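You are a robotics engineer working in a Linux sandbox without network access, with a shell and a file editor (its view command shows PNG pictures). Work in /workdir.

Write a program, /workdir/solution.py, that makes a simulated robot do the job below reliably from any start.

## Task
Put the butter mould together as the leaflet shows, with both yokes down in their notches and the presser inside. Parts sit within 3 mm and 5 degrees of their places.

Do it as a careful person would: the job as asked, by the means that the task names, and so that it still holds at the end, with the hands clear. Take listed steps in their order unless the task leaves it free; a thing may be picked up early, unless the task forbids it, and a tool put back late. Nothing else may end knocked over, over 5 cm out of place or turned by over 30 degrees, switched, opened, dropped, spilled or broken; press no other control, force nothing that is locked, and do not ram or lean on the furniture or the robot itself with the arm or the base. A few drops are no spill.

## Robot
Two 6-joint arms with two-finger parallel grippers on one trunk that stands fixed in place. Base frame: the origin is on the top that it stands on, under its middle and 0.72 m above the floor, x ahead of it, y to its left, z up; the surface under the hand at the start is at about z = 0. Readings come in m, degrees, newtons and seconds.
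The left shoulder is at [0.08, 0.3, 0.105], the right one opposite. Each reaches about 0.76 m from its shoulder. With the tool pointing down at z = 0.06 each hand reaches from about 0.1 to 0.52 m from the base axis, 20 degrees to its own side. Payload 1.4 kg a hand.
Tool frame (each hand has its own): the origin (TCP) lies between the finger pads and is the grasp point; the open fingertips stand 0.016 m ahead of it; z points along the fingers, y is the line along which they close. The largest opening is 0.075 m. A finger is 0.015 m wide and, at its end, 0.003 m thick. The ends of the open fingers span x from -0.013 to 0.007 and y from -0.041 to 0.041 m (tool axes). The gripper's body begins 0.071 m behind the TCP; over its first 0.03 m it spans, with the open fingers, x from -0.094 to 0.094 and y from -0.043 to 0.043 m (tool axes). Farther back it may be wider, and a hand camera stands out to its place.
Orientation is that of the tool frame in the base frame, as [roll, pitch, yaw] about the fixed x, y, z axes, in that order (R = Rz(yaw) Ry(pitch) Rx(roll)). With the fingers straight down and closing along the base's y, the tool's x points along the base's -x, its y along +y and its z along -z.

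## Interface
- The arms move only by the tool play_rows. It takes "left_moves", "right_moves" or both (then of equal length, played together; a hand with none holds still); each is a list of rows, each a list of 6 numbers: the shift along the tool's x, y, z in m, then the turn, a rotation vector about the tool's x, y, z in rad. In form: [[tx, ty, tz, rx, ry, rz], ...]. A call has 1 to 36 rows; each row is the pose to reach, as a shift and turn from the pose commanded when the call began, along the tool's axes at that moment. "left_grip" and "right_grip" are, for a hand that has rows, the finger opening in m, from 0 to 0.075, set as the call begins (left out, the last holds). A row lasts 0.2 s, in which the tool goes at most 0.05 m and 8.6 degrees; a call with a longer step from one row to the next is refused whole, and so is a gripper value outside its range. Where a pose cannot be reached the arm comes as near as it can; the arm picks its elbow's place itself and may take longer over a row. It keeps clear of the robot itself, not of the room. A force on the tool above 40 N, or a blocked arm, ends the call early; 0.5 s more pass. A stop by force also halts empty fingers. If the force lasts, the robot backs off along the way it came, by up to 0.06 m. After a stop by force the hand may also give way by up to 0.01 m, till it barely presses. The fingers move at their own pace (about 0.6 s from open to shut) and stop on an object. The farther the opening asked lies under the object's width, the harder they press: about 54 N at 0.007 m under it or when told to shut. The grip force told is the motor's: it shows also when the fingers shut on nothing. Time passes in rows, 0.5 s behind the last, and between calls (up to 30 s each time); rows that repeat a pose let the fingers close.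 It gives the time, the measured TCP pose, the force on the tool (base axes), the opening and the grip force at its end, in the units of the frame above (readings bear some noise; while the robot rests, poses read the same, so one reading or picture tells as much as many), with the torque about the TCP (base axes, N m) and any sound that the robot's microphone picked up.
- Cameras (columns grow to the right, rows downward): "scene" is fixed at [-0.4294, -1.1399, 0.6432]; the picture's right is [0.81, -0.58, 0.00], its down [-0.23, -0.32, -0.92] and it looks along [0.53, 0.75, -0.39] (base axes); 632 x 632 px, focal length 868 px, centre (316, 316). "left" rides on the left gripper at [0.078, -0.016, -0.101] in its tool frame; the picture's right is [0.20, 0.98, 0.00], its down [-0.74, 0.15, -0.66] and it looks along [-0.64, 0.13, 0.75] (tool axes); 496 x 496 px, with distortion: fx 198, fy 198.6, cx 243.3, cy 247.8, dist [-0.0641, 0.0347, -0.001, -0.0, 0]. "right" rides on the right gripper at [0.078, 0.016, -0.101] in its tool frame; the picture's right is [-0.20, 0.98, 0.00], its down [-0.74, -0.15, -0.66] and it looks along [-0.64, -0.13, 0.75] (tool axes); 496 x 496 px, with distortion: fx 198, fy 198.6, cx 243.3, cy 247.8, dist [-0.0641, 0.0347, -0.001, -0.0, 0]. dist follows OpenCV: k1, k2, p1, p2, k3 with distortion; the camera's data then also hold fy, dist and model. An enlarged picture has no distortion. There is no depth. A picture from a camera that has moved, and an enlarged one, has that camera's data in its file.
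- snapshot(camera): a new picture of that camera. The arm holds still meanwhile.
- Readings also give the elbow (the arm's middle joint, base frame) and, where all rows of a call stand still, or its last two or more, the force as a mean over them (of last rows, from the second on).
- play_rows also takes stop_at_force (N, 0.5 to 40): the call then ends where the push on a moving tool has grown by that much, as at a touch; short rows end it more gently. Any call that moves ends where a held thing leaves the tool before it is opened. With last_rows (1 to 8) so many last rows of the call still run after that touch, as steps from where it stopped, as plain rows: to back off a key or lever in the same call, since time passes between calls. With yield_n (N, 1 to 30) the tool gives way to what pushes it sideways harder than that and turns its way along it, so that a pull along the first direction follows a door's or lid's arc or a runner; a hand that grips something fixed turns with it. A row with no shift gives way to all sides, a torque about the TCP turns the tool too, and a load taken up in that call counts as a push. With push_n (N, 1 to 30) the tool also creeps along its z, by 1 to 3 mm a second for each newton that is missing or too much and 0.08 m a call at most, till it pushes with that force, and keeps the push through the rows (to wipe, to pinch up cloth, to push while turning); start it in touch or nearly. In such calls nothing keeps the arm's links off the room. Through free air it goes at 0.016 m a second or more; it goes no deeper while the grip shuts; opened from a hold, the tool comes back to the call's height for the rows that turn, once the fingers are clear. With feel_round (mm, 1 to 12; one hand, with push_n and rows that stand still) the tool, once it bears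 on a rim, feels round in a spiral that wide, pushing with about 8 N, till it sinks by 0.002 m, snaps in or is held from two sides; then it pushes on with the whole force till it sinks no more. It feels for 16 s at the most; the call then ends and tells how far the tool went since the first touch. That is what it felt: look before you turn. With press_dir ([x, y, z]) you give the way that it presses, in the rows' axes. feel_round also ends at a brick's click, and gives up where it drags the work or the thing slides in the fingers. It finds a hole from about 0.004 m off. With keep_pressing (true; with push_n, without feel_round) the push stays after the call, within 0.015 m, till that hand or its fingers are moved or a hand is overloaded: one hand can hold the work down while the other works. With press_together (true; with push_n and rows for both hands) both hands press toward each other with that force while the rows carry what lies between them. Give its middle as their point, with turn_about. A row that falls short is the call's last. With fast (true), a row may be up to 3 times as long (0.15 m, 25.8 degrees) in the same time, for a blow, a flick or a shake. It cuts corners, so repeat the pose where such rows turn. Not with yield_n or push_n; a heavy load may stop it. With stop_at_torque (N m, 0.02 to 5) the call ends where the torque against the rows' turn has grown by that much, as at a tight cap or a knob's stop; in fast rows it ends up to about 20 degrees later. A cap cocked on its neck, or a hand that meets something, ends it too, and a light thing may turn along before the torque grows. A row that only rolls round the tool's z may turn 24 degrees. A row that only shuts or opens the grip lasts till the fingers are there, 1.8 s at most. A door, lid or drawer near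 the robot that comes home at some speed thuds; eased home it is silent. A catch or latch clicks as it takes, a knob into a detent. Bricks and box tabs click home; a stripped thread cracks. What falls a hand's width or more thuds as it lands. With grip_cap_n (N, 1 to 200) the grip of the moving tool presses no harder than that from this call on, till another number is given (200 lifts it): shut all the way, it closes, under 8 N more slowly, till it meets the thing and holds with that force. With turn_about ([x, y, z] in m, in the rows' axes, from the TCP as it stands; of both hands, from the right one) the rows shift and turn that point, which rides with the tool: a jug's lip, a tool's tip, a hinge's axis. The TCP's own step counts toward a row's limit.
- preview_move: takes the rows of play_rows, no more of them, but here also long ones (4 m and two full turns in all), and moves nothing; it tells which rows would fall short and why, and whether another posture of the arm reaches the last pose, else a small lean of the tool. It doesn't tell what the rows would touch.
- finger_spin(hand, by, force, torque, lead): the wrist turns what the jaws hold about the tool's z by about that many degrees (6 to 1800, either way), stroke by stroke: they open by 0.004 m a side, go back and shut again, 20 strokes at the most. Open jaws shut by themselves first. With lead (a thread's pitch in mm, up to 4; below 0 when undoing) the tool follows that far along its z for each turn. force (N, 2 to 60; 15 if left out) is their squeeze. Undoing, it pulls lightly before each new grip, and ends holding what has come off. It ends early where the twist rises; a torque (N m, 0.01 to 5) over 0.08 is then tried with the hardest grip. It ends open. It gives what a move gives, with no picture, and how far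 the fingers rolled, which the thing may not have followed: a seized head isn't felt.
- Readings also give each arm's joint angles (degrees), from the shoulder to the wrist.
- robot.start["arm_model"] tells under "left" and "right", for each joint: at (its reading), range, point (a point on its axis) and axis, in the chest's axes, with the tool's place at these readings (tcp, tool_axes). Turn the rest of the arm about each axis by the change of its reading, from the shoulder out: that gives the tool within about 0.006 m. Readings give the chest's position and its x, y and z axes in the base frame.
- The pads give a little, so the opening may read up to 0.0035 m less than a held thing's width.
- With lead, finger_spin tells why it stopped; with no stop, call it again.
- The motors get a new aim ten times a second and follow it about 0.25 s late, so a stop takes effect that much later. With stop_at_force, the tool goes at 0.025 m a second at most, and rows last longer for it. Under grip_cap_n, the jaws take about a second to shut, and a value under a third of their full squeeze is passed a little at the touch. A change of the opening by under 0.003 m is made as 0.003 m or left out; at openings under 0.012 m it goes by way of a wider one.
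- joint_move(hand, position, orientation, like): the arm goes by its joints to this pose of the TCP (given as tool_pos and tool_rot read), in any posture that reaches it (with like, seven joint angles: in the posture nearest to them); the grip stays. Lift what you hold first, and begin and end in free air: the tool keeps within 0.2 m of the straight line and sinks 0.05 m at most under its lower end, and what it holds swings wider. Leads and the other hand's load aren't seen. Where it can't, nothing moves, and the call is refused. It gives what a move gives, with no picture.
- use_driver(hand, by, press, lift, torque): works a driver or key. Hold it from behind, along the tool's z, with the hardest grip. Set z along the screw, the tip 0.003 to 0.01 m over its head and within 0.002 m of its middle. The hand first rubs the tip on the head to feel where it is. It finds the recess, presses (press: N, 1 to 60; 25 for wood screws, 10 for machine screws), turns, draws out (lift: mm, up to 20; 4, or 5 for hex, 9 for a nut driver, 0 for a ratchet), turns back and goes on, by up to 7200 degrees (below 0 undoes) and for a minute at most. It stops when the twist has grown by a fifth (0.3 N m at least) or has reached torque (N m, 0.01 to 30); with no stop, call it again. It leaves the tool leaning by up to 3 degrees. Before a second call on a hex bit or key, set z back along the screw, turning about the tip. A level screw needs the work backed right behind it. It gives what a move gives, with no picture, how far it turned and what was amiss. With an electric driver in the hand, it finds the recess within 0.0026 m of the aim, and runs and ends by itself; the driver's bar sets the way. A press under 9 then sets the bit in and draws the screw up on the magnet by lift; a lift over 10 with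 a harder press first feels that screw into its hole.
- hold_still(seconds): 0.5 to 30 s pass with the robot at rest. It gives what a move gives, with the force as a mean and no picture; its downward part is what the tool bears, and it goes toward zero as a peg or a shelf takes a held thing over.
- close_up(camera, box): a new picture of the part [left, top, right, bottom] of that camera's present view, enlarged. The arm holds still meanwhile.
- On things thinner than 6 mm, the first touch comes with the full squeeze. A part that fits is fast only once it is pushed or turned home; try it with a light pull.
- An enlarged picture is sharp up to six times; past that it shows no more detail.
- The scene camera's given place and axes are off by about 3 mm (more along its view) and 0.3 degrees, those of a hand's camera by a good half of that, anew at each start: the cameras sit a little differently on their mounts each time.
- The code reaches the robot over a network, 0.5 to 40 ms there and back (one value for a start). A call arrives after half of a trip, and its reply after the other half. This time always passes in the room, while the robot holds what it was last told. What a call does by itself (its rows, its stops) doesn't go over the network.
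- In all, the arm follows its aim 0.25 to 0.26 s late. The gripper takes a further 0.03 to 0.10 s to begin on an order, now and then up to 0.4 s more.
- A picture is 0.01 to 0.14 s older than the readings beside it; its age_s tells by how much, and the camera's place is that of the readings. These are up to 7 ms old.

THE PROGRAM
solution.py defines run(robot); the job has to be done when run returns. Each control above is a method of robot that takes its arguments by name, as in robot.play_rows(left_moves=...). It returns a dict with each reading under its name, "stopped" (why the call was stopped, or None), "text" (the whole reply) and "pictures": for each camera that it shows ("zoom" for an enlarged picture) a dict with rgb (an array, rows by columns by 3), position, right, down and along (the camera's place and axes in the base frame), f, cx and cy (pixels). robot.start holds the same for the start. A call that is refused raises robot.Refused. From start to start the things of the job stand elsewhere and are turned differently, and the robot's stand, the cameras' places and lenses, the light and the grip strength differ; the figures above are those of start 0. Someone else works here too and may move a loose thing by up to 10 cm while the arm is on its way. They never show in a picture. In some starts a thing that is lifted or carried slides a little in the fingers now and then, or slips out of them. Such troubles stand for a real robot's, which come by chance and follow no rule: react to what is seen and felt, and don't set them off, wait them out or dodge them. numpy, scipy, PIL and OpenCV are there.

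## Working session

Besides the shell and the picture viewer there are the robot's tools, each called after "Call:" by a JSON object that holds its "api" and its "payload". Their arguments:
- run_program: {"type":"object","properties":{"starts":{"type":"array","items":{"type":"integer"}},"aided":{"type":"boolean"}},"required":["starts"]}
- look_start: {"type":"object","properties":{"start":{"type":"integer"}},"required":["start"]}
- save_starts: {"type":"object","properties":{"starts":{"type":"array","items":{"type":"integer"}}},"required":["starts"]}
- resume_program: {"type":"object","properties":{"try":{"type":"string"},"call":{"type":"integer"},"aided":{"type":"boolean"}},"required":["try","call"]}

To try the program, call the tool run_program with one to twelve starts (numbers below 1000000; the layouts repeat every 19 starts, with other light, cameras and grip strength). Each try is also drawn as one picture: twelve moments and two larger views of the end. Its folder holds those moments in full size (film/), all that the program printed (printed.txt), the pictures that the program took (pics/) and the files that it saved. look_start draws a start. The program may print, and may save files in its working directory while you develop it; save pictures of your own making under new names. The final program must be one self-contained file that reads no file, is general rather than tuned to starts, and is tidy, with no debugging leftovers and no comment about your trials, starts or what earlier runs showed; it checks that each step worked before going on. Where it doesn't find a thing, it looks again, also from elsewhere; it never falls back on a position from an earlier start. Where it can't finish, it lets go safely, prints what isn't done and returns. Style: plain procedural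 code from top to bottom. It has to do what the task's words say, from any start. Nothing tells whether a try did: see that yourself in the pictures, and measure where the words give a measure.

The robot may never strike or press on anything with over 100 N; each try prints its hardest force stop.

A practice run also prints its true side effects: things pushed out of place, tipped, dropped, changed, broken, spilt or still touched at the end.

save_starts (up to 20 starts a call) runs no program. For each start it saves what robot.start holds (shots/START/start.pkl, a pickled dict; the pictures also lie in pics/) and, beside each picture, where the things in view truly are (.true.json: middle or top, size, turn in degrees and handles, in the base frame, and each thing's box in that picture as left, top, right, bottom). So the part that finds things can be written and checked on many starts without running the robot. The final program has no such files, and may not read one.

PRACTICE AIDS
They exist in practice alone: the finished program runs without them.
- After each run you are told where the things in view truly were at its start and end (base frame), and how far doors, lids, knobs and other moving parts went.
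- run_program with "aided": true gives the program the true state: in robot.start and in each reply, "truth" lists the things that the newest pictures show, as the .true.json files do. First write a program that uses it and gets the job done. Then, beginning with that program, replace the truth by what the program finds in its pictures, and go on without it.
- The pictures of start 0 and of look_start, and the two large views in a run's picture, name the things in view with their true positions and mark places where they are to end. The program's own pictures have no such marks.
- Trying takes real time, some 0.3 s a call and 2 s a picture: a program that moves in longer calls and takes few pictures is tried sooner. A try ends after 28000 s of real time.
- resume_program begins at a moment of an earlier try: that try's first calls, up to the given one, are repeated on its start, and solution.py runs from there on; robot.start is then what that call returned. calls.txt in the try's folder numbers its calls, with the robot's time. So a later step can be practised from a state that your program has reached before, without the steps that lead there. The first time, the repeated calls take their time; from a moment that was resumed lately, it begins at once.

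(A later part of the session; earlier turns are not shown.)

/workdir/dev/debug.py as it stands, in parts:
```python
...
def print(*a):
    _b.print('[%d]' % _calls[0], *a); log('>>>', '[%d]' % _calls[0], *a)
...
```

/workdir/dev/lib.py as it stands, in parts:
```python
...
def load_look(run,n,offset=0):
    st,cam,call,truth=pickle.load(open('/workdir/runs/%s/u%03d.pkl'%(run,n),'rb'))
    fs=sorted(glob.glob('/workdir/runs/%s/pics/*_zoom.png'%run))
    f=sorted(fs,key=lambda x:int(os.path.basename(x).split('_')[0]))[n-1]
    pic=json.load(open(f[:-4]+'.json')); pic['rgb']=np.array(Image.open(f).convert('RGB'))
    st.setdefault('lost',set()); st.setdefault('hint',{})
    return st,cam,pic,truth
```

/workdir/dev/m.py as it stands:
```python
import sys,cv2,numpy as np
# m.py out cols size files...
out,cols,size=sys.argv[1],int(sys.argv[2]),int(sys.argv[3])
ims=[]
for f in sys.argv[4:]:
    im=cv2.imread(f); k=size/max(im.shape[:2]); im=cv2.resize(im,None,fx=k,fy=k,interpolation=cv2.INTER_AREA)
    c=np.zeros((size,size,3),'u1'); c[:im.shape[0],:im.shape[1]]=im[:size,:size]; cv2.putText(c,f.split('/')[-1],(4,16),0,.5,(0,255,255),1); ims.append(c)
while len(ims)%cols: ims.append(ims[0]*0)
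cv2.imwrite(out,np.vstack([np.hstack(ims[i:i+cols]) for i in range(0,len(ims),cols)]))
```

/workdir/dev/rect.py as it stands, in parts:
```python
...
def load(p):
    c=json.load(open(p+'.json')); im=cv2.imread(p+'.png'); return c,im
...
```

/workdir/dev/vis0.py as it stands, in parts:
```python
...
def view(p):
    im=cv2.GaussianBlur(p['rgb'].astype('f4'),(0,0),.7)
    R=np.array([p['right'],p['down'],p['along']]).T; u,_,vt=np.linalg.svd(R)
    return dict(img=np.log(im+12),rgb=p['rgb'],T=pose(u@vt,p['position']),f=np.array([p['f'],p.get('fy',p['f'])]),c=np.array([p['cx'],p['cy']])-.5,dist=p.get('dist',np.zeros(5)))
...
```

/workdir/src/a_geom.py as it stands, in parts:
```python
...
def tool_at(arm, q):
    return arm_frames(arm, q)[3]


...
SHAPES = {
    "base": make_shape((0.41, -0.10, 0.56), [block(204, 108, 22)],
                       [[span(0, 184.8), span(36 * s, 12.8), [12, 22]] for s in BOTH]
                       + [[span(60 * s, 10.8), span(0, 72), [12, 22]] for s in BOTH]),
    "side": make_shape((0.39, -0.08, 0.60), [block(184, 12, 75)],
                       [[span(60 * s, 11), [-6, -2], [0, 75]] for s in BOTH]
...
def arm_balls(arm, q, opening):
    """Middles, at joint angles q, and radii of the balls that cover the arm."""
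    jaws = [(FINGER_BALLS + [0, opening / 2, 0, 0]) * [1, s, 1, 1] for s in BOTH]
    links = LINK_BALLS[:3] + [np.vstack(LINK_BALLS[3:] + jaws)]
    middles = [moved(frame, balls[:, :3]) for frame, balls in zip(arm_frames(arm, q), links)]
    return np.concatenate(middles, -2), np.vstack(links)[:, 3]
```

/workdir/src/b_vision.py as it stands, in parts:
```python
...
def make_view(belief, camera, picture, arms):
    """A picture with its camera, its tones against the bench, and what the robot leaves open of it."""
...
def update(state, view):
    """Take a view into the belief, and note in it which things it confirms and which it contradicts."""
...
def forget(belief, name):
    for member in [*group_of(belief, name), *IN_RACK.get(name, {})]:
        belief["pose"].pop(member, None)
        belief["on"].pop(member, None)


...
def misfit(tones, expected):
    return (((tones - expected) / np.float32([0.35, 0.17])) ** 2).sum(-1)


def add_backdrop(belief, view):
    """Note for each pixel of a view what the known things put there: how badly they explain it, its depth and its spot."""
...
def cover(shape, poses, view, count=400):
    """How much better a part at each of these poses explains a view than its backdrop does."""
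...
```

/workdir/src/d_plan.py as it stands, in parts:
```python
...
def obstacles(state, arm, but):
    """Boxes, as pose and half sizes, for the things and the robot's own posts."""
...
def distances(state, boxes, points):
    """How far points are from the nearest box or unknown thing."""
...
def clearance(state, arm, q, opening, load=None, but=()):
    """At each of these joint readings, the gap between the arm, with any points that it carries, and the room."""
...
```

```bash
cd /workdir; cat > dev/t_a.py <<'E'
exec(open('/workdir/dev/lib.py').read())
st=pickle.load(open('/workdir/runs/031_start74/st294.pkl','rb'))
L,R=st['arms']['left'],st['arms']['right']
print(np.degrees(L['q']),np.degrees(R['q']))
pl,rl=arm_balls(L,L['q'],L['width']); pr,rr=arm_balls(R,R['q'],R['width'])
d=norm(pl[:,None]-pr,axis=2)-rl[:,None]-rr; i,j=np.unravel_index(d.argmin(),d.shape); print(d.min(),i,j,pl[i],rl[i],pr[j],rr[j])
print(clearance(st,L,L['q'],0.02))
for b in obstacles(st,L,[])[:3]: print((distances(st,[b],pl)-rl).min(),(distances(st,[b],pl)-rl).argmin())
print(tool_at(L,L['q']), R['foot'])
print(pl[:17])
E
python3 dev/t_a.py; grep -n "FOUND\|TAKE\|>>>" runs/031_start73/log.txt | cut -c1-200 | sed -n 7,30p; grep -n "look" runs/031_start73/log.txt | sed -n 58,75p | cut -c1-200
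```

```text
[-63.73  27.77  67.84  53.21 -40.38 -51.7 ] [24.47  6.49 85.71 77.09  8.57 21.53]
-0.021429195967900074 27 41 [ 0.31 -0.14  0.25] 0.014 [ 0.31 -0.14  0.25] 0.014
0.06461225110292435
0.14003805935382843 47
0.16205726742744447 3
0.12075546503067017 47
[[-0.65  0.03  0.76  0.35]
 [-0.03  1.   -0.07 -0.1 ]
 [-0.76 -0.06 -0.65  0.17]
 [ 0.    0.    0.    1.  ]] [[ 1.    0.    0.    0.06]
 [ 0.    1.    0.   -0.3 ]
 [ 0.    0.    1.    0.1 ]
 [ 0.    0.    0.    1.  ]]
[[ 0.09  0.23  0.21]
 [ 0.1   0.22  0.24]
 [ 0.11  0.2   0.27]
 [ 0.12  0.19  0.3 ]
 [ 0.12  0.17  0.34]
 [ 0.12  0.17  0.38]
 [ 0.14  0.14  0.39]
 [ 0.16  0.1   0.39]
 [ 0.17  0.07  0.39]
 [ 0.19  0.04  0.38]
 [ 0.2   0.01  0.38]
 [ 0.22 -0.02  0.38]
 [ 0.23 -0.05  0.37]
 [ 0.24 -0.07  0.34]
 [ 0.25 -0.09  0.31]
 [ 0.26 -0.11  0.33]
 [ 0.28 -0.14  0.34]]
83:>>> [149] Setback: end 1 has left the fingers
128:>>> [197] Setback: end 1 is not found
173:>>> [245] Setback: end 1 is not found
218:>>> [293] Setback: end 1 is not found
251:   FOUND end 1 [ 152.2 -161.2   24.6] up [-1.9 -9.8 -0.7] 2.4s
254:TAKE end 1 left call 334 [ -0.  -17.3  48.8] [0.  1.  0.3]
259:>>> [350] Setback: the fingers did not close on end 1
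260:TAKE end 1 right call 352 [ -0. -13.  38.] [0. 1. 0.]
270:TAKE end 1 right call 386 [ -0.  -15.1  61.1] [ 0.   0.8 -0.6]
275:>>> [403] Setback: the fingers did not close on end 1
276:TAKE end 1 right call 405 [ -0.  -16.4  44.6] [ 0.   0.8 -0.6]
278:   FOUND end 1 [ 321.1 -527.2    3.1] up [  0. -10.   0.] 2.8s
281:>>> [411] Setback: end 1 has been moved
282:TAKE end 1 right call 413 [-0.  17.6 61.1] [ 0.  -0.8 -0.6]
291:TAKE end 1 right call 439 [-7.  0. 54.] [ 0.1  0.  -1. ]
317:TAKE yoke 1 left call 470 [ 0.   0.  44.5] [ 0.3  0.  -1. ]
333:TAKE yoke 2 left call 498 [ 0.   0.  44.4] [ 0.1  0.  -1. ]
339:>>> [512]   !! play_rows None ['heard: thud']
340:>>> [513] Setback: yoke 2 has left the fingers
341:   FOUND yoke 2 [234.7 117.9   7. ] up [ 0. 10. -0.] 2.9s
344:TAKE yoke 2 left call 517 [-18.9  12.4  30. ] [ 0.5 -0.9 -0. ]
352:TAKE yoke 2 left call 543 [ 0.   0.  43.7] [ 0.5 -0.  -0.8]
356:>>> [548] Setback: yoke 2 is not between the fingers
359:   FOUND yoke 2 [357.1 420.4  19. ] up [  0.   0. -10.] 2.8s
105:  look 58 c173 right base:316/0.82 side2:139/0.49 LOST ['end 1']  ERR end2[129  91  33] end2-tilt99/0
107:  look 59 c175 right base:258/0.56 LOST ['end 1']  ERR end2[129  91  33] end2-tilt99/0
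109:  look 60 c178 left base:160/0.86 LOST ['end 1']  ERR end2[129  91  33] end2-tilt99/0
111:  look 61 c180 left base:233/0.88 LOST ['end 1']  ERR end2[129  91  33] end2-tilt99/0
113:  look 62 c182 left  LOST ['end 1']  ERR end2[129  91  33] end2-tilt99/0
115:  look 63 c184 left  LOST ['end 1']  ERR end2[129  92  33] end2-tilt99/0
117:  look 64 c187 right base:219/0.75 LOST ['end 1']  ERR end2[129  92  33] end2-tilt99/0
119:  look 65 c189 right base:291/0.85 LOST ['end 1']  ERR end2[129  92  33] end2-tilt99/0
121:  look 66 c191 right base:125/0.92 LOST ['end 1']  ERR end2[129  92  33] end2-tilt99/0
123:  look 67 c193 right  LOST ['end 1']  ERR end2[129  92  33] end2-tilt99/0
125:  look 68 c195 right base:200/0.95 LOST ['end 1']  ERR end2[129  92  33] end2-tilt99/0
127:  look 69 c197 right base:133/0.76 LOST ['end 1']  ERR end2[129  92  33] end2-tilt99/0
130:  look 70 c199 right base:212/0.89 LOST ['end 1']  ERR end2[129  92  33] end2-tilt99/0
132:  look 71 c201 scene base:300/0.47 LOST ['end 1']  ERR end2[129  92  33] end2-tilt99/0
134:  look 72 c203 right base:313/0.83 LOST ['end 1']  ERR end2[129  92  33] end2-tilt99/0
136:  look 73 c205 right base:309/0.78 LOST ['end 1']  ERR end2[129  92  33] end2-tilt99/0
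138:  look 74 c208 left base:232/0.76 LOST ['end 1']  ERR end2[129  92  33] end2-tilt99/0
140:  look 75 c210 left base:119/0.91 LOST ['end 1']  ERR end2[129  92  33] end2-tilt99/0
```

```bash
cd /workdir/runs/031_start73; python3 /workdir/dev/m.py /workdir/dev/a.png 3 500 v048.jpg v050.jpg v051.jpg v064.jpg v065.jpg v130.jpg; sed -n 84,104p log.txt | cut -c1-160; sed -n 249,254p log.txt | cut -c1-200
```

```text
   sought end 1 near [ 280.5 -135.5  185.8] 2.2s
  look 48 c151 right base:247/0.80 LOST ['end 1']  ERR end2[129  91  33] end2-tilt99/0
   sought end 1 near [ 280.5 -135.5  185.8] 3.0s
  look 49 c153 scene base:300/0.48 LOST ['end 1']  ERR end2[129  91  33] end2-tilt99/0
   sought end 1 near [ 280.5 -135.5  185.8] 1.8s
  look 50 c155 right base:274/0.85 LOST ['end 1']  ERR end2[129  91  33] end2-tilt99/0
   sought end 1 near [ 280.5 -135.5  185.8] 1.8s
  look 51 c157 right base:254/0.73 LOST ['end 1']  ERR end2[129  91  33] end2-tilt99/0
   sought end 1 near [ 280.5 -135.5  185.8] 1.0s
  look 52 c160 left base:219/0.72 LOST ['end 1']  ERR end2[129  91  33] end2-tilt99/0
   sought end 1 near [ 280.5 -135.5  185.8] 0.8s
  look 53 c162 left base:103/0.95 LOST ['end 1']  ERR end2[129  91  33] end2-tilt99/0
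   sought end 1 near [ 280.5 -135.5  185.8] 0.8s
  look 54 c164 left  LOST ['end 1']  ERR end2[129  91  33] end2-tilt99/0
   sought end 1 near [ 280.5 -135.5  185.8] 1.3s
  look 55 c167 right base:257/0.77 LOST ['end 1']  ERR end2[129  91  33] end2-tilt99/0
   sought end 1 near [ 280.5 -135.5  185.8] 2.0s
  look 56 c169 right base:190/0.82 LOST ['end 1']  ERR end2[129  91  33] end2-tilt99/0
   sought end 1 near [ 280.5 -135.5  185.8] 0.8s
  look 57 c171 right  LOST ['end 1']  ERR end2[129  91  33] end2-tilt99/0
   sought end 1 near [ 280.5 -135.5  185.8] 1.3s
   sought end 1 near [ 280.5 -135.5  185.8] 0.9s
  look 129 c328 left  LOST ['end 1']  ERR end2[129  92  33] end2-tilt99/0
   FOUND end 1 [ 152.2 -161.2   24.6] up [-1.9 -9.8 -0.7] 2.4s
  look 130 c331 right base:202/0.77   ERR end1-tilt99/94
  look 131 c334 left base:225/0.60 end2:66/0.52  
TAKE end 1 left call 334 [ -0.  -17.3  48.8] [0.  1.  0.3]
```

View /workdir/dev/a.png

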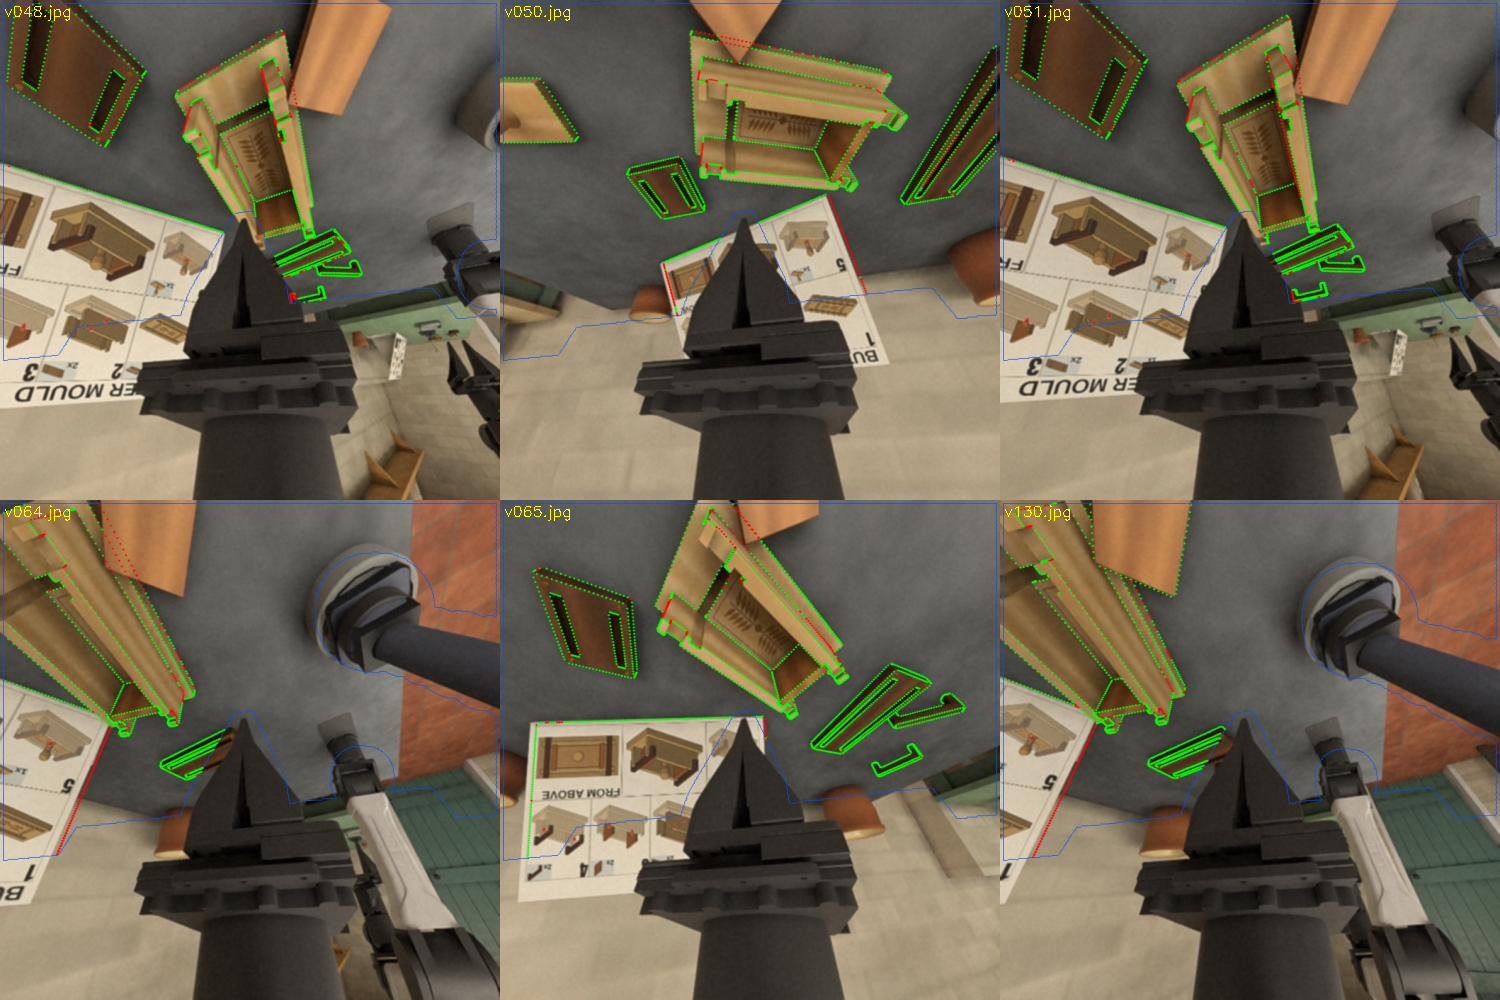

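```bash
cd /workdir; sed -n 470,694p src/b_vision.py; cat dev/t_seek.py
```

```text
        rim = outward @ face > 0.5
        rim &= points @ face > (points[rim] @ face).max() - 3 * MM
        for along in shape["along"].T:
            index = np.flatnonzero(rim & (along > 0))
            index = index[np.linspace(0, len(index) - 1, min(len(index), 14)).astype(int)]
            flat = (outward[index] - face) * margin
            inner += list(points[index] - flat)
            outer += list(points[index] + flat)
            tones += [shape["tone"][::2]] * len(index)
    return np.array(inner), np.array(outer), np.array(tones)


def explained(belief, view, but=()):
    """The pixels that known things cover."""
    mask = np.zeros(view["open"].shape, np.uint8)
    for name, pose in in_camera(belief, view)[0].items():
        if name not in but:
            for box in shape_of(name)["boxes"]:
                paint(mask, view, moved(pose, corners(box)))
    return mask > 0


def likely_poses(belief, view, group, rest):
    """The poses on the bench at which the view best shows the outline of a resting group of things."""
    world = from_world(belief, view)
    free = view["open"] & ~explained(belief, view, group)
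    layers = np.dstack([cv2.GaussianBlur(view["tones"], (0, 0), 0.8), free]).astype(np.float32)
    if "leaflet" in group:
        inner, outer, tones = outline_pairs(group, rest, rest[:3, 2], 9 * MM)
        spots, yaws = corners([np.arange(0.36, 0.7, 0.01), np.arange(-0.7, 0.7, 0.01), [0]]), np.arange(-36, 37, 3)
    else:
        inner, outer, tones = outline_pairs(group, rest, np.eye(3)[2], 3.5 * MM)
        spots, yaws = corners([np.arange(0.04, 0.66, 0.005), np.arange(-0.8, 0.8, 0.005), [0]]), np.arange(-88, 89, 4)
        middle = lookup(layers, project(view, moved(world, spots + [0, 0, inner[:, 2].min()])))
        spots = spots[(middle[:, 1] > 0.25) & (middle[:, 2] > 0)][:30000]
    if len(spots) == 0:
        return []
    origins = moved(world, spots).astype(np.float32)[:, None]
    score = np.zeros((len(yaws), len(spots)))
    for i, yaw in enumerate(yaws):
        axes = (world @ turn(z=yaw))[:3, :3].T
        a, b = (cv2.remap(layers, project(view, origins + points @ axes).astype(np.float32), None, cv2.INTER_NEAREST)
                for points in (inner, outer))
        suits = (np.abs(a[..., 0] - tones[:, 0]) < 0.55) & (np.abs(a[..., 1] - tones[:, 1]) < 0.35) & (a[..., 2] > 0)
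        score[i] = (suits * ((a - b)[..., :2].max(2) / 0.2).clip(0, 1)).mean(1)
    poses = []
    while len(poses) < 4 and score.max() > 0.3:
        i, j = np.unravel_index(score.argmax(), score.shape)
        poses.append(at(*spots[j] / MM) @ turn(z=yaws[i]) @ rest)
        score[np.ix_(np.abs((yaws - yaws[i] + 90) % 180 - 90) < 20, norm(spots - spots[j], axis=1) < 0.018)] = 0
    return poses


def tone_share(belief, view, name, box):
    """The share of what should show of a thing, within a box in its frame, that has about its tone in the view."""
    poses, up = in_camera(belief, view)
    rays = moved(poses[name], np.random.default_rng(0).uniform(*box.T, size=(400, 3)))
    reach, tone = cast(poses, up, rays)
    mine = np.isfinite(reach) & (cast({name: poses[name]}, up, rays)[0] <= reach) & lookup(view["open"], project(view, rays))
    error = np.abs(lookup(view["tones"], project(view, rays[mine])) - tone[mine])
    return (error < [0.6, 0.35]).all(1).sum() / max(mine.sum(), 40)


def fringe_share(belief, view, names):
    """The share of the pixels right around these things that show wood which is not accounted for."""
    near, known = (cv2.dilate(explained(belief, view, but).astype(np.uint8), np.ones((size, size))) > 0
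                   for but, size in ((set(THINGS) - set(names), 13), ((), 5)))
    return (near & ~known & view["open"] & (view["tones"][..., 1] > 0.35)).sum() / max((near & ~known).sum(), 1)


def search_upright(state, view, name):
    """Seek an upright thing all over a view, and take it into the belief if it is there."""
    best, best_share = None, 0.55 if name == "leaflet" else 0.68
    rest = LEAFLET_LEAN if name == "leaflet" else levelled(state["belief"]["pose"].get(name, np.eye(4)), 0)
    group = {**group_of(state["belief"], name), **IN_RACK.get(name, {})}
    for pose in likely_poses(state["belief"], view, group, at(*-rest[:3, 3] / MM) @ rest):
        trial = copy.deepcopy(state["belief"])
        for member, local in group.items():
            if trial["on"].get(member) != "base":
                put(trial, member, pose @ local, lying_spread(pose @ local, 10, 3))
        trial, seen = match(trial, view, list(group), state["rng"])
        count, share = tally(seen, group)
        expected = sum(len(shape_of(member)["points"]) for member in group)
        if (share > best_share and count > 0.2 * expected and fringe_share(trial, view, group) < 0.2
                and tone_share(trial, view, name, shape_of(name)["bounds"]) > 0.65):
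            best, best_share = trial, share
    if best:
        state["belief"] = best
    return best is not None


def forget(belief, name):
    for member in [*group_of(belief, name), *IN_RACK.get(name, {})]:
        belief["pose"].pop(member, None)
        belief["on"].pop(member, None)


def relief_cells(points):
    return (points[..., :2] + [0, 0.85]) / (2 * MM)


def relief(belief):
    """A map of how high the known things stand over the bench."""
    heights = np.zeros((850, 330), np.float32)
    for name, pose in standing(belief).items():
        for box in shape_of(name)["boxes"] if name != "leaflet" else ():
            points = moved(pose, corners(box))
            outline = cv2.convexHull(relief_cells(points).round().astype(np.int32))
            heights = np.maximum(heights, cv2.fillConvexPoly(heights * 0, outline, points[:, 2].max()))
    return cv2.erode(heights, np.ones((3, 3)))


def rested(shape, poses, heights):
    """Poses raised or lowered to touch what is under them. They may sink as deep as the slot of a rack."""
    points = moved(poses, shape["faces"][0, :200])
    rise = (lookup(heights, relief_cells(points)) - points[..., 2]).max(1)
    poses[:, 2, 3] += np.maximum(np.clip(0, rise - 11 * MM, rise + MM), -moved(poses, shape["skin"])[..., 2].min(1))
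    return poses


def misfit(tones, expected):
    return (((tones - expected) / np.float32([0.35, 0.17])) ** 2).sum(-1)


def add_backdrop(belief, view):
    """Note for each pixel of a view what the known things put there: how badly they explain it, its depth and its spot."""
    view["world"] = from_world(belief, view)
    camera = inv(view["world"])
    rays = pixel_rays(view, np.indices(view["open"].shape)[::-1].reshape(2, -1).T)
    depth, expected = cast(*in_camera(belief, view), rays)
    tones = view["tones"].reshape(-1, 2)
    bench = np.isinf(depth)
    expected[bench, 0] = tones[bench, 0]
    depth[bench] = -camera[2, 3] / (rays[bench] @ camera[2, :3]).clip(None, -0.01)
    view["spots"] = moved(camera, rays * depth[:, None]).reshape(*view["open"].shape, 3)
    spots = view["spots"].reshape(-1, 3)
    shown = view["open"].ravel() & (expected[:, 1] != SHAPES["leaflet"]["tone"][2]) & within(WORKSPACE, spots)
    if belief["on"].get("end 1") == belief["on"].get("end 2") == "base":
        shown &= ~within(HOLLOW, moved(inv(belief["pose"]["base"]), spots))
    layers = np.c_[tones, misfit(tones, expected).clip(0, 4), depth * shown]
    view["backdrop"] = np.float32(layers.reshape(*view["open"].shape, 4))


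def cover(shape, poses, view, count=400):
    """How much better a part at each of these poses explains a view than its backdrop does."""
    top, upright, red = shape["tone"]
    points, normals = shape["faces"][:, :count]
    bright = upright + (top - upright) * (poses[:, 2, :3] @ normals.T).clip(0)
    poses = np.float32(view["world"] @ poses)
    points, normals = moved(poses, points), normals @ poses[:, :3, :3].swapaxes(1, 2)
    facing = (-(normals * points).sum(2) / norm(points, axis=2)).clip(0)
    seen = cv2.remap(view["backdrop"], np.float32(project(view, points)), None, cv2.INTER_NEAREST)
    gain = seen[..., 2] - misfit(seen[..., :2], np.dstack([bright, np.full_like(bright, red)])).clip(0, 6)
    return (gain * facing * (points[..., 2] < seen[..., 3] + 5 * MM)).mean(1)


def tumbled_poses(shape, view, heights, near, rng):
    """The poses near a spot, lying or leaning in any way, in which a part best covers what a view leaves unexplained."""
    top, upright, red = shape["tone"]
    _, _, unexplained, depth = view["backdrop"].transpose(2, 0, 1)
    likely = (unexplained - misfit(view["tones"], [(top + upright) / 2, red]) > 1.5) & (depth > 0)
    likely &= norm((view["spots"] - near)[..., :2], axis=2) < 0.3
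    spots = view["spots"][cv2.erode(likely.astype(np.uint8), np.ones((3, 3))) > 0]
    if len(spots) < 60:
        return []
    count, children = 6000, 30
    askew = pose_of(np.c_[np.zeros((count, 3)), rng.normal(size=(count, 3)) * 14 * DEG])
    askew[:, :3, :3] @= rng.choice(Rotation.create_group("O").as_matrix(), count)
    poses = spin(2, rng.uniform(0, 2 * np.pi, count)) @ askew
    poses[:, :2, 3] = rng.choice(spots, count)[:, :2] + rng.normal(size=(count, 2)) * 12 * MM
    poses = rested(shape, poses @ inv(shape["middle"]), heights)
    poses = poses[np.argsort(-cover(shape, poses, view, 120))[:40]]
    for scatter in (14, 12, 10, 8, 6, 5, 4, 3, 2, 2):
        size = len(poses) * children, 6
        steps = rng.normal(size=size) * (rng.random(size) < 0.6) * scatter * ([MM] * 3 + [DEG] * 3)
        steps[::children] = 0
        poses = np.repeat(poses, children, 0) @ shape["middle"] @ pose_of(steps) @ inv(shape["middle"])
        score = cover(shape, rested(shape, poses, heights), view)
        best = score.reshape(-1, children).argmax(1) + np.arange(0, len(poses), children)
        best = best[np.argsort(-score[best])[:len(best) * 7 // 8]]
        poses = poses[best]
    return list(poses[score[best] > 0.25][:5])


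def matched_at(belief, view, name, pose, rng):
    """The belief with a part matched to a view from about this pose, the edges in view and the share of them found."""
    middle = shape_of(name)["middle"]
    for _ in range(2):
        trial = copy.deepcopy(belief)
        put(trial, name, pose, spread(7, 7, 7, 7, 7, 7, middle))
        trial, seen = match(trial, view, [name], rng)
        pose = trial["pose"][name]
    resting = squared(name, pose)
    if norm(twist_of(inv(resting @ middle) @ pose @ middle) / ([8 * MM] * 3 + [9 * DEG] * 3)) < 1:
        square = copy.deepcopy(belief)
        put(square, name, resting, lying_spread(resting, 8, 4))
        square, again = match(square, view, [name], rng)
        if again[name][1] > seen[name][1] - 0.06:
            return square, *again[name]
    return trial, *seen[name]


def search_tumbled(state, view, name):
    """Seek a part, however it lies, and take it into the belief if it is there.

    Where something only resembles it, that is noted as the place to look at next.
    """
    shape, rng = shape_of(name), state["rng"]
    belief = copy.deepcopy(state["belief"])
    forget(belief, name)
    add_backdrop(belief, view)
    poses = tumbled_poses(shape, view, relief(belief), state["near"][name], rng)
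    best, best_worth = None, 0.17
    for pose in poses + [alike for pose in poses for alike in look_alikes(name, pose)]:
        trial, count, share = matched_at(belief, view, name, pose, rng)
        shown, covered = count / len(shape["points"]), cover(shape, trial["pose"][name][None], view)[0]
        worth = shown * (share - 0.65) + 0.2 * covered
        if share > 0.8 and shown > 0.25 and covered > 0.3 and worth > best_worth:
            best, best_worth = trial, worth
    if best is None:
        if poses:
            state["hint"][name] = (poses[0] @ shape["middle"])[:3, 3]
        return False
    state["belief"] = best
    return True
import sys; sys.path.insert(0,'/workdir/dev')
import lib
from lib import *
run,name=sys.argv[1:3]; fs=[]
_m=lib.matched_at
for n in map(int,sys.argv[3:]):
    st,cam,pic,truth=load_look(run,n); view=make_view(st['belief'],cam,pic,st['arms']); forget(st['belief'],name); update(st,view)
    T=[t for t in truth if kind_of(name)[:5] in t['name'].split()[-1]]
    T=max(T,key=lambda t:t['tilt']) if T else None
    st['near']={name:np.array(T['centre'] if T else [.3,0,0])}
    L=[]
    def matched_at(b,v,nm,p,rng):
        r=_m(b,v,nm,p,rng); c=(r[0]['pose'][nm]@shape_of(nm)['middle'])[:3,3]
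        L.append('%d/%.2f/%.2f>%.2f/d%d'%(r[1],r[2],cover(shape_of(nm),p[None],v)[0],cover(shape_of(nm),r[0]['pose'][nm][None],v)[0],norm(c-st['near'][name])*1e3)); return r
    lib.matched_at=matched_at
    ok=search_tumbled(st,view,name)
    if ok:
        p=st['belief']['pose'][name]; print(n,cam,'FOUND',((p@shape_of(name)['middle'])[:3,3]-st['near'][name])*1e3,'tilt %.0f/%s'%(np.degrees(np.arccos(p[2,2])),T and T['tilt']),L)
    else: print(n,cam,'no',L)
    f='/workdir/dev/f%d.png'%len(fs); cv2.imwrite(f,overlay(st['belief'],view,pic['rgb'],1.5)); fs.append(f)
os.system('python3 /workdir/dev/m.py /workdir/dev/a.png 3 520 '+' '.join(fs[:6]))
```

```bash
cd /workdir; python3 dev/t_seek.py 031_start73 "end 1" 48 50 51 55 56 58 64 65 67 68 69 70 72 73 | cut -c1-330
```

```text
48 right no ['66/0.73/0.29>0.06/d111', '74/0.59/0.27>-0.04/d106', '62/0.50/0.26>-0.01/d109', '80/0.50/0.25>0.20/d106', '60/0.80/0.25>0.08/d108', '77/0.65/0.20>0.18/d106', '69/0.59/0.21>0.07/d104', '71/0.70/0.21>0.18/d106', '67/0.54/0.21>0.15/d93', '90/0.77/0.16>0.15/d110']
50 right no []
51 right no ['66/0.82/0.27>0.06/d109', '54/0.83/0.26>0.03/d111', '80/0.68/0.25>0.20/d107', '62/0.84/0.18>0.07/d107', '60/0.80/0.20>0.08/d109', '61/0.70/0.13>-0.11/d110']
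55 right no []
56 right no ['66/0.59/0.31>-0.03/d112', '90/0.63/0.30>0.22/d107', '80/0.54/0.30>0.04/d114', '64/0.58/0.30>-0.05/d113', '81/0.57/0.29>0.24/d107', '77/0.58/0.24>0.25/d107', '72/0.67/0.23>0.21/d102', '91/0.44/0.16>0.05/d114', '74/0.80/0.23>0.01/d113', '77/0.58/0.25>0.24/d106']
58 right no []
64 right no ['43/0.93/0.49>0.44/d12', '41/1.00/0.49>0.39/d11', '43/0.93/0.48>0.41/d11', '43/0.91/0.48>0.45/d12', '43/0.93/0.47>0.41/d11', '48/0.94/0.28>0.36/d16', '47/0.77/0.28>0.39/d18', '52/0.87/0.26>0.39/d16', '49/0.84/0.29>0.38/d16', '47/0.79/0.31>0.40/d16']
65 right no ['79/0.70/0.30>0.22/d109', '76/0.72/0.29>0.19/d108', '74/0.68/0.28>0.25/d106', '80/0.68/0.27>0.03/d114', '79/0.68/0.27>0.20/d110', '64/0.53/0.23>0.04/d100', '72/0.74/0.19>0.03/d108', '77/0.79/0.21>0.16/d107', '92/0.68/0.21>0.05/d112', '81/0.69/0.16>0.05/d113']
67 right no []
68 right no ['77/0.65/0.28>0.23/d111', '95/0.40/0.27>0.08/d129', '82/0.49/0.27>0.24/d108', '80/0.68/0.27>0.25/d109', '84/0.76/0.27>0.16/d109', '85/0.76/0.18>0.22/d109', '85/0.64/0.17>0.06/d112', '51/0.71/0.16>0.07/d96', '89/0.55/0.22>-0.30/d126', '102/0.55/0.24>0.23/d108']
69 right no ['71/0.79/0.26>0.14/d105', '68/0.71/0.20>0.14/d101']
70 right no ['99/0.58/0.30>-0.05/d120', '94/0.72/0.30>0.21/d112', '105/0.73/0.30>0.24/d116', '84/0.85/0.29>-0.01/d120', '85/0.49/0.28>0.16/d112', '102/0.64/0.18>0.09/d123', '81/0.53/0.20>0.08/d120', '79/0.61/0.21>0.24/d120', '68/0.74/0.12>0.18/d115', '83/0.57/0.24>0.20/d112']
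72 right no []
73 right no []
```

```bash
cd /workdir; cat > dev/t_a.py <<'E'
exec(open('/workdir/dev/lib.py').read())
true=pickle.load(open('/workdir/runs/031_start73/st334.pkl','rb'))['belief']['pose']['end 1']
fs=[]
for n in (48,51,56,64,65,70):
    st,cam,pic,truth=load_look('031_start73',n); view=make_view(st['belief'],cam,pic,st['arms']); forget(st['belief'],'end 1'); update(st,view)
    add_backdrop(st['belief'],view); shape=SHAPES['end']
    top, upright, red = shape["tone"]
    _, _, unexplained, depth = view["backdrop"].transpose(2, 0, 1)
    likely = (unexplained - misfit(view["tones"], [(top + upright) / 2, red]) > 1.5) & (depth > 0)
    likely=cv2.erode(likely.astype(np.uint8), np.ones((3, 3)))>0
    print(n,cover(shape,true[None],view),likely.sum())
    im=pic['rgb'][:,:,::-1].copy(); im[likely]=(255,0,255); f='/workdir/dev/f%d.png'%len(fs); cv2.imwrite(f,im); fs.append(f)
os.system('python3 /workdir/dev/m.py /workdir/dev/a.png 3 450 '+' '.join(fs[:6]))
E
python3 dev/t_a.py
```

```text
48 [0.1] 410
51 [0.09] 469
56 [0.] 1473
64 [0.39] 194
65 [-0.03] 691
70 [0.] 1476
```

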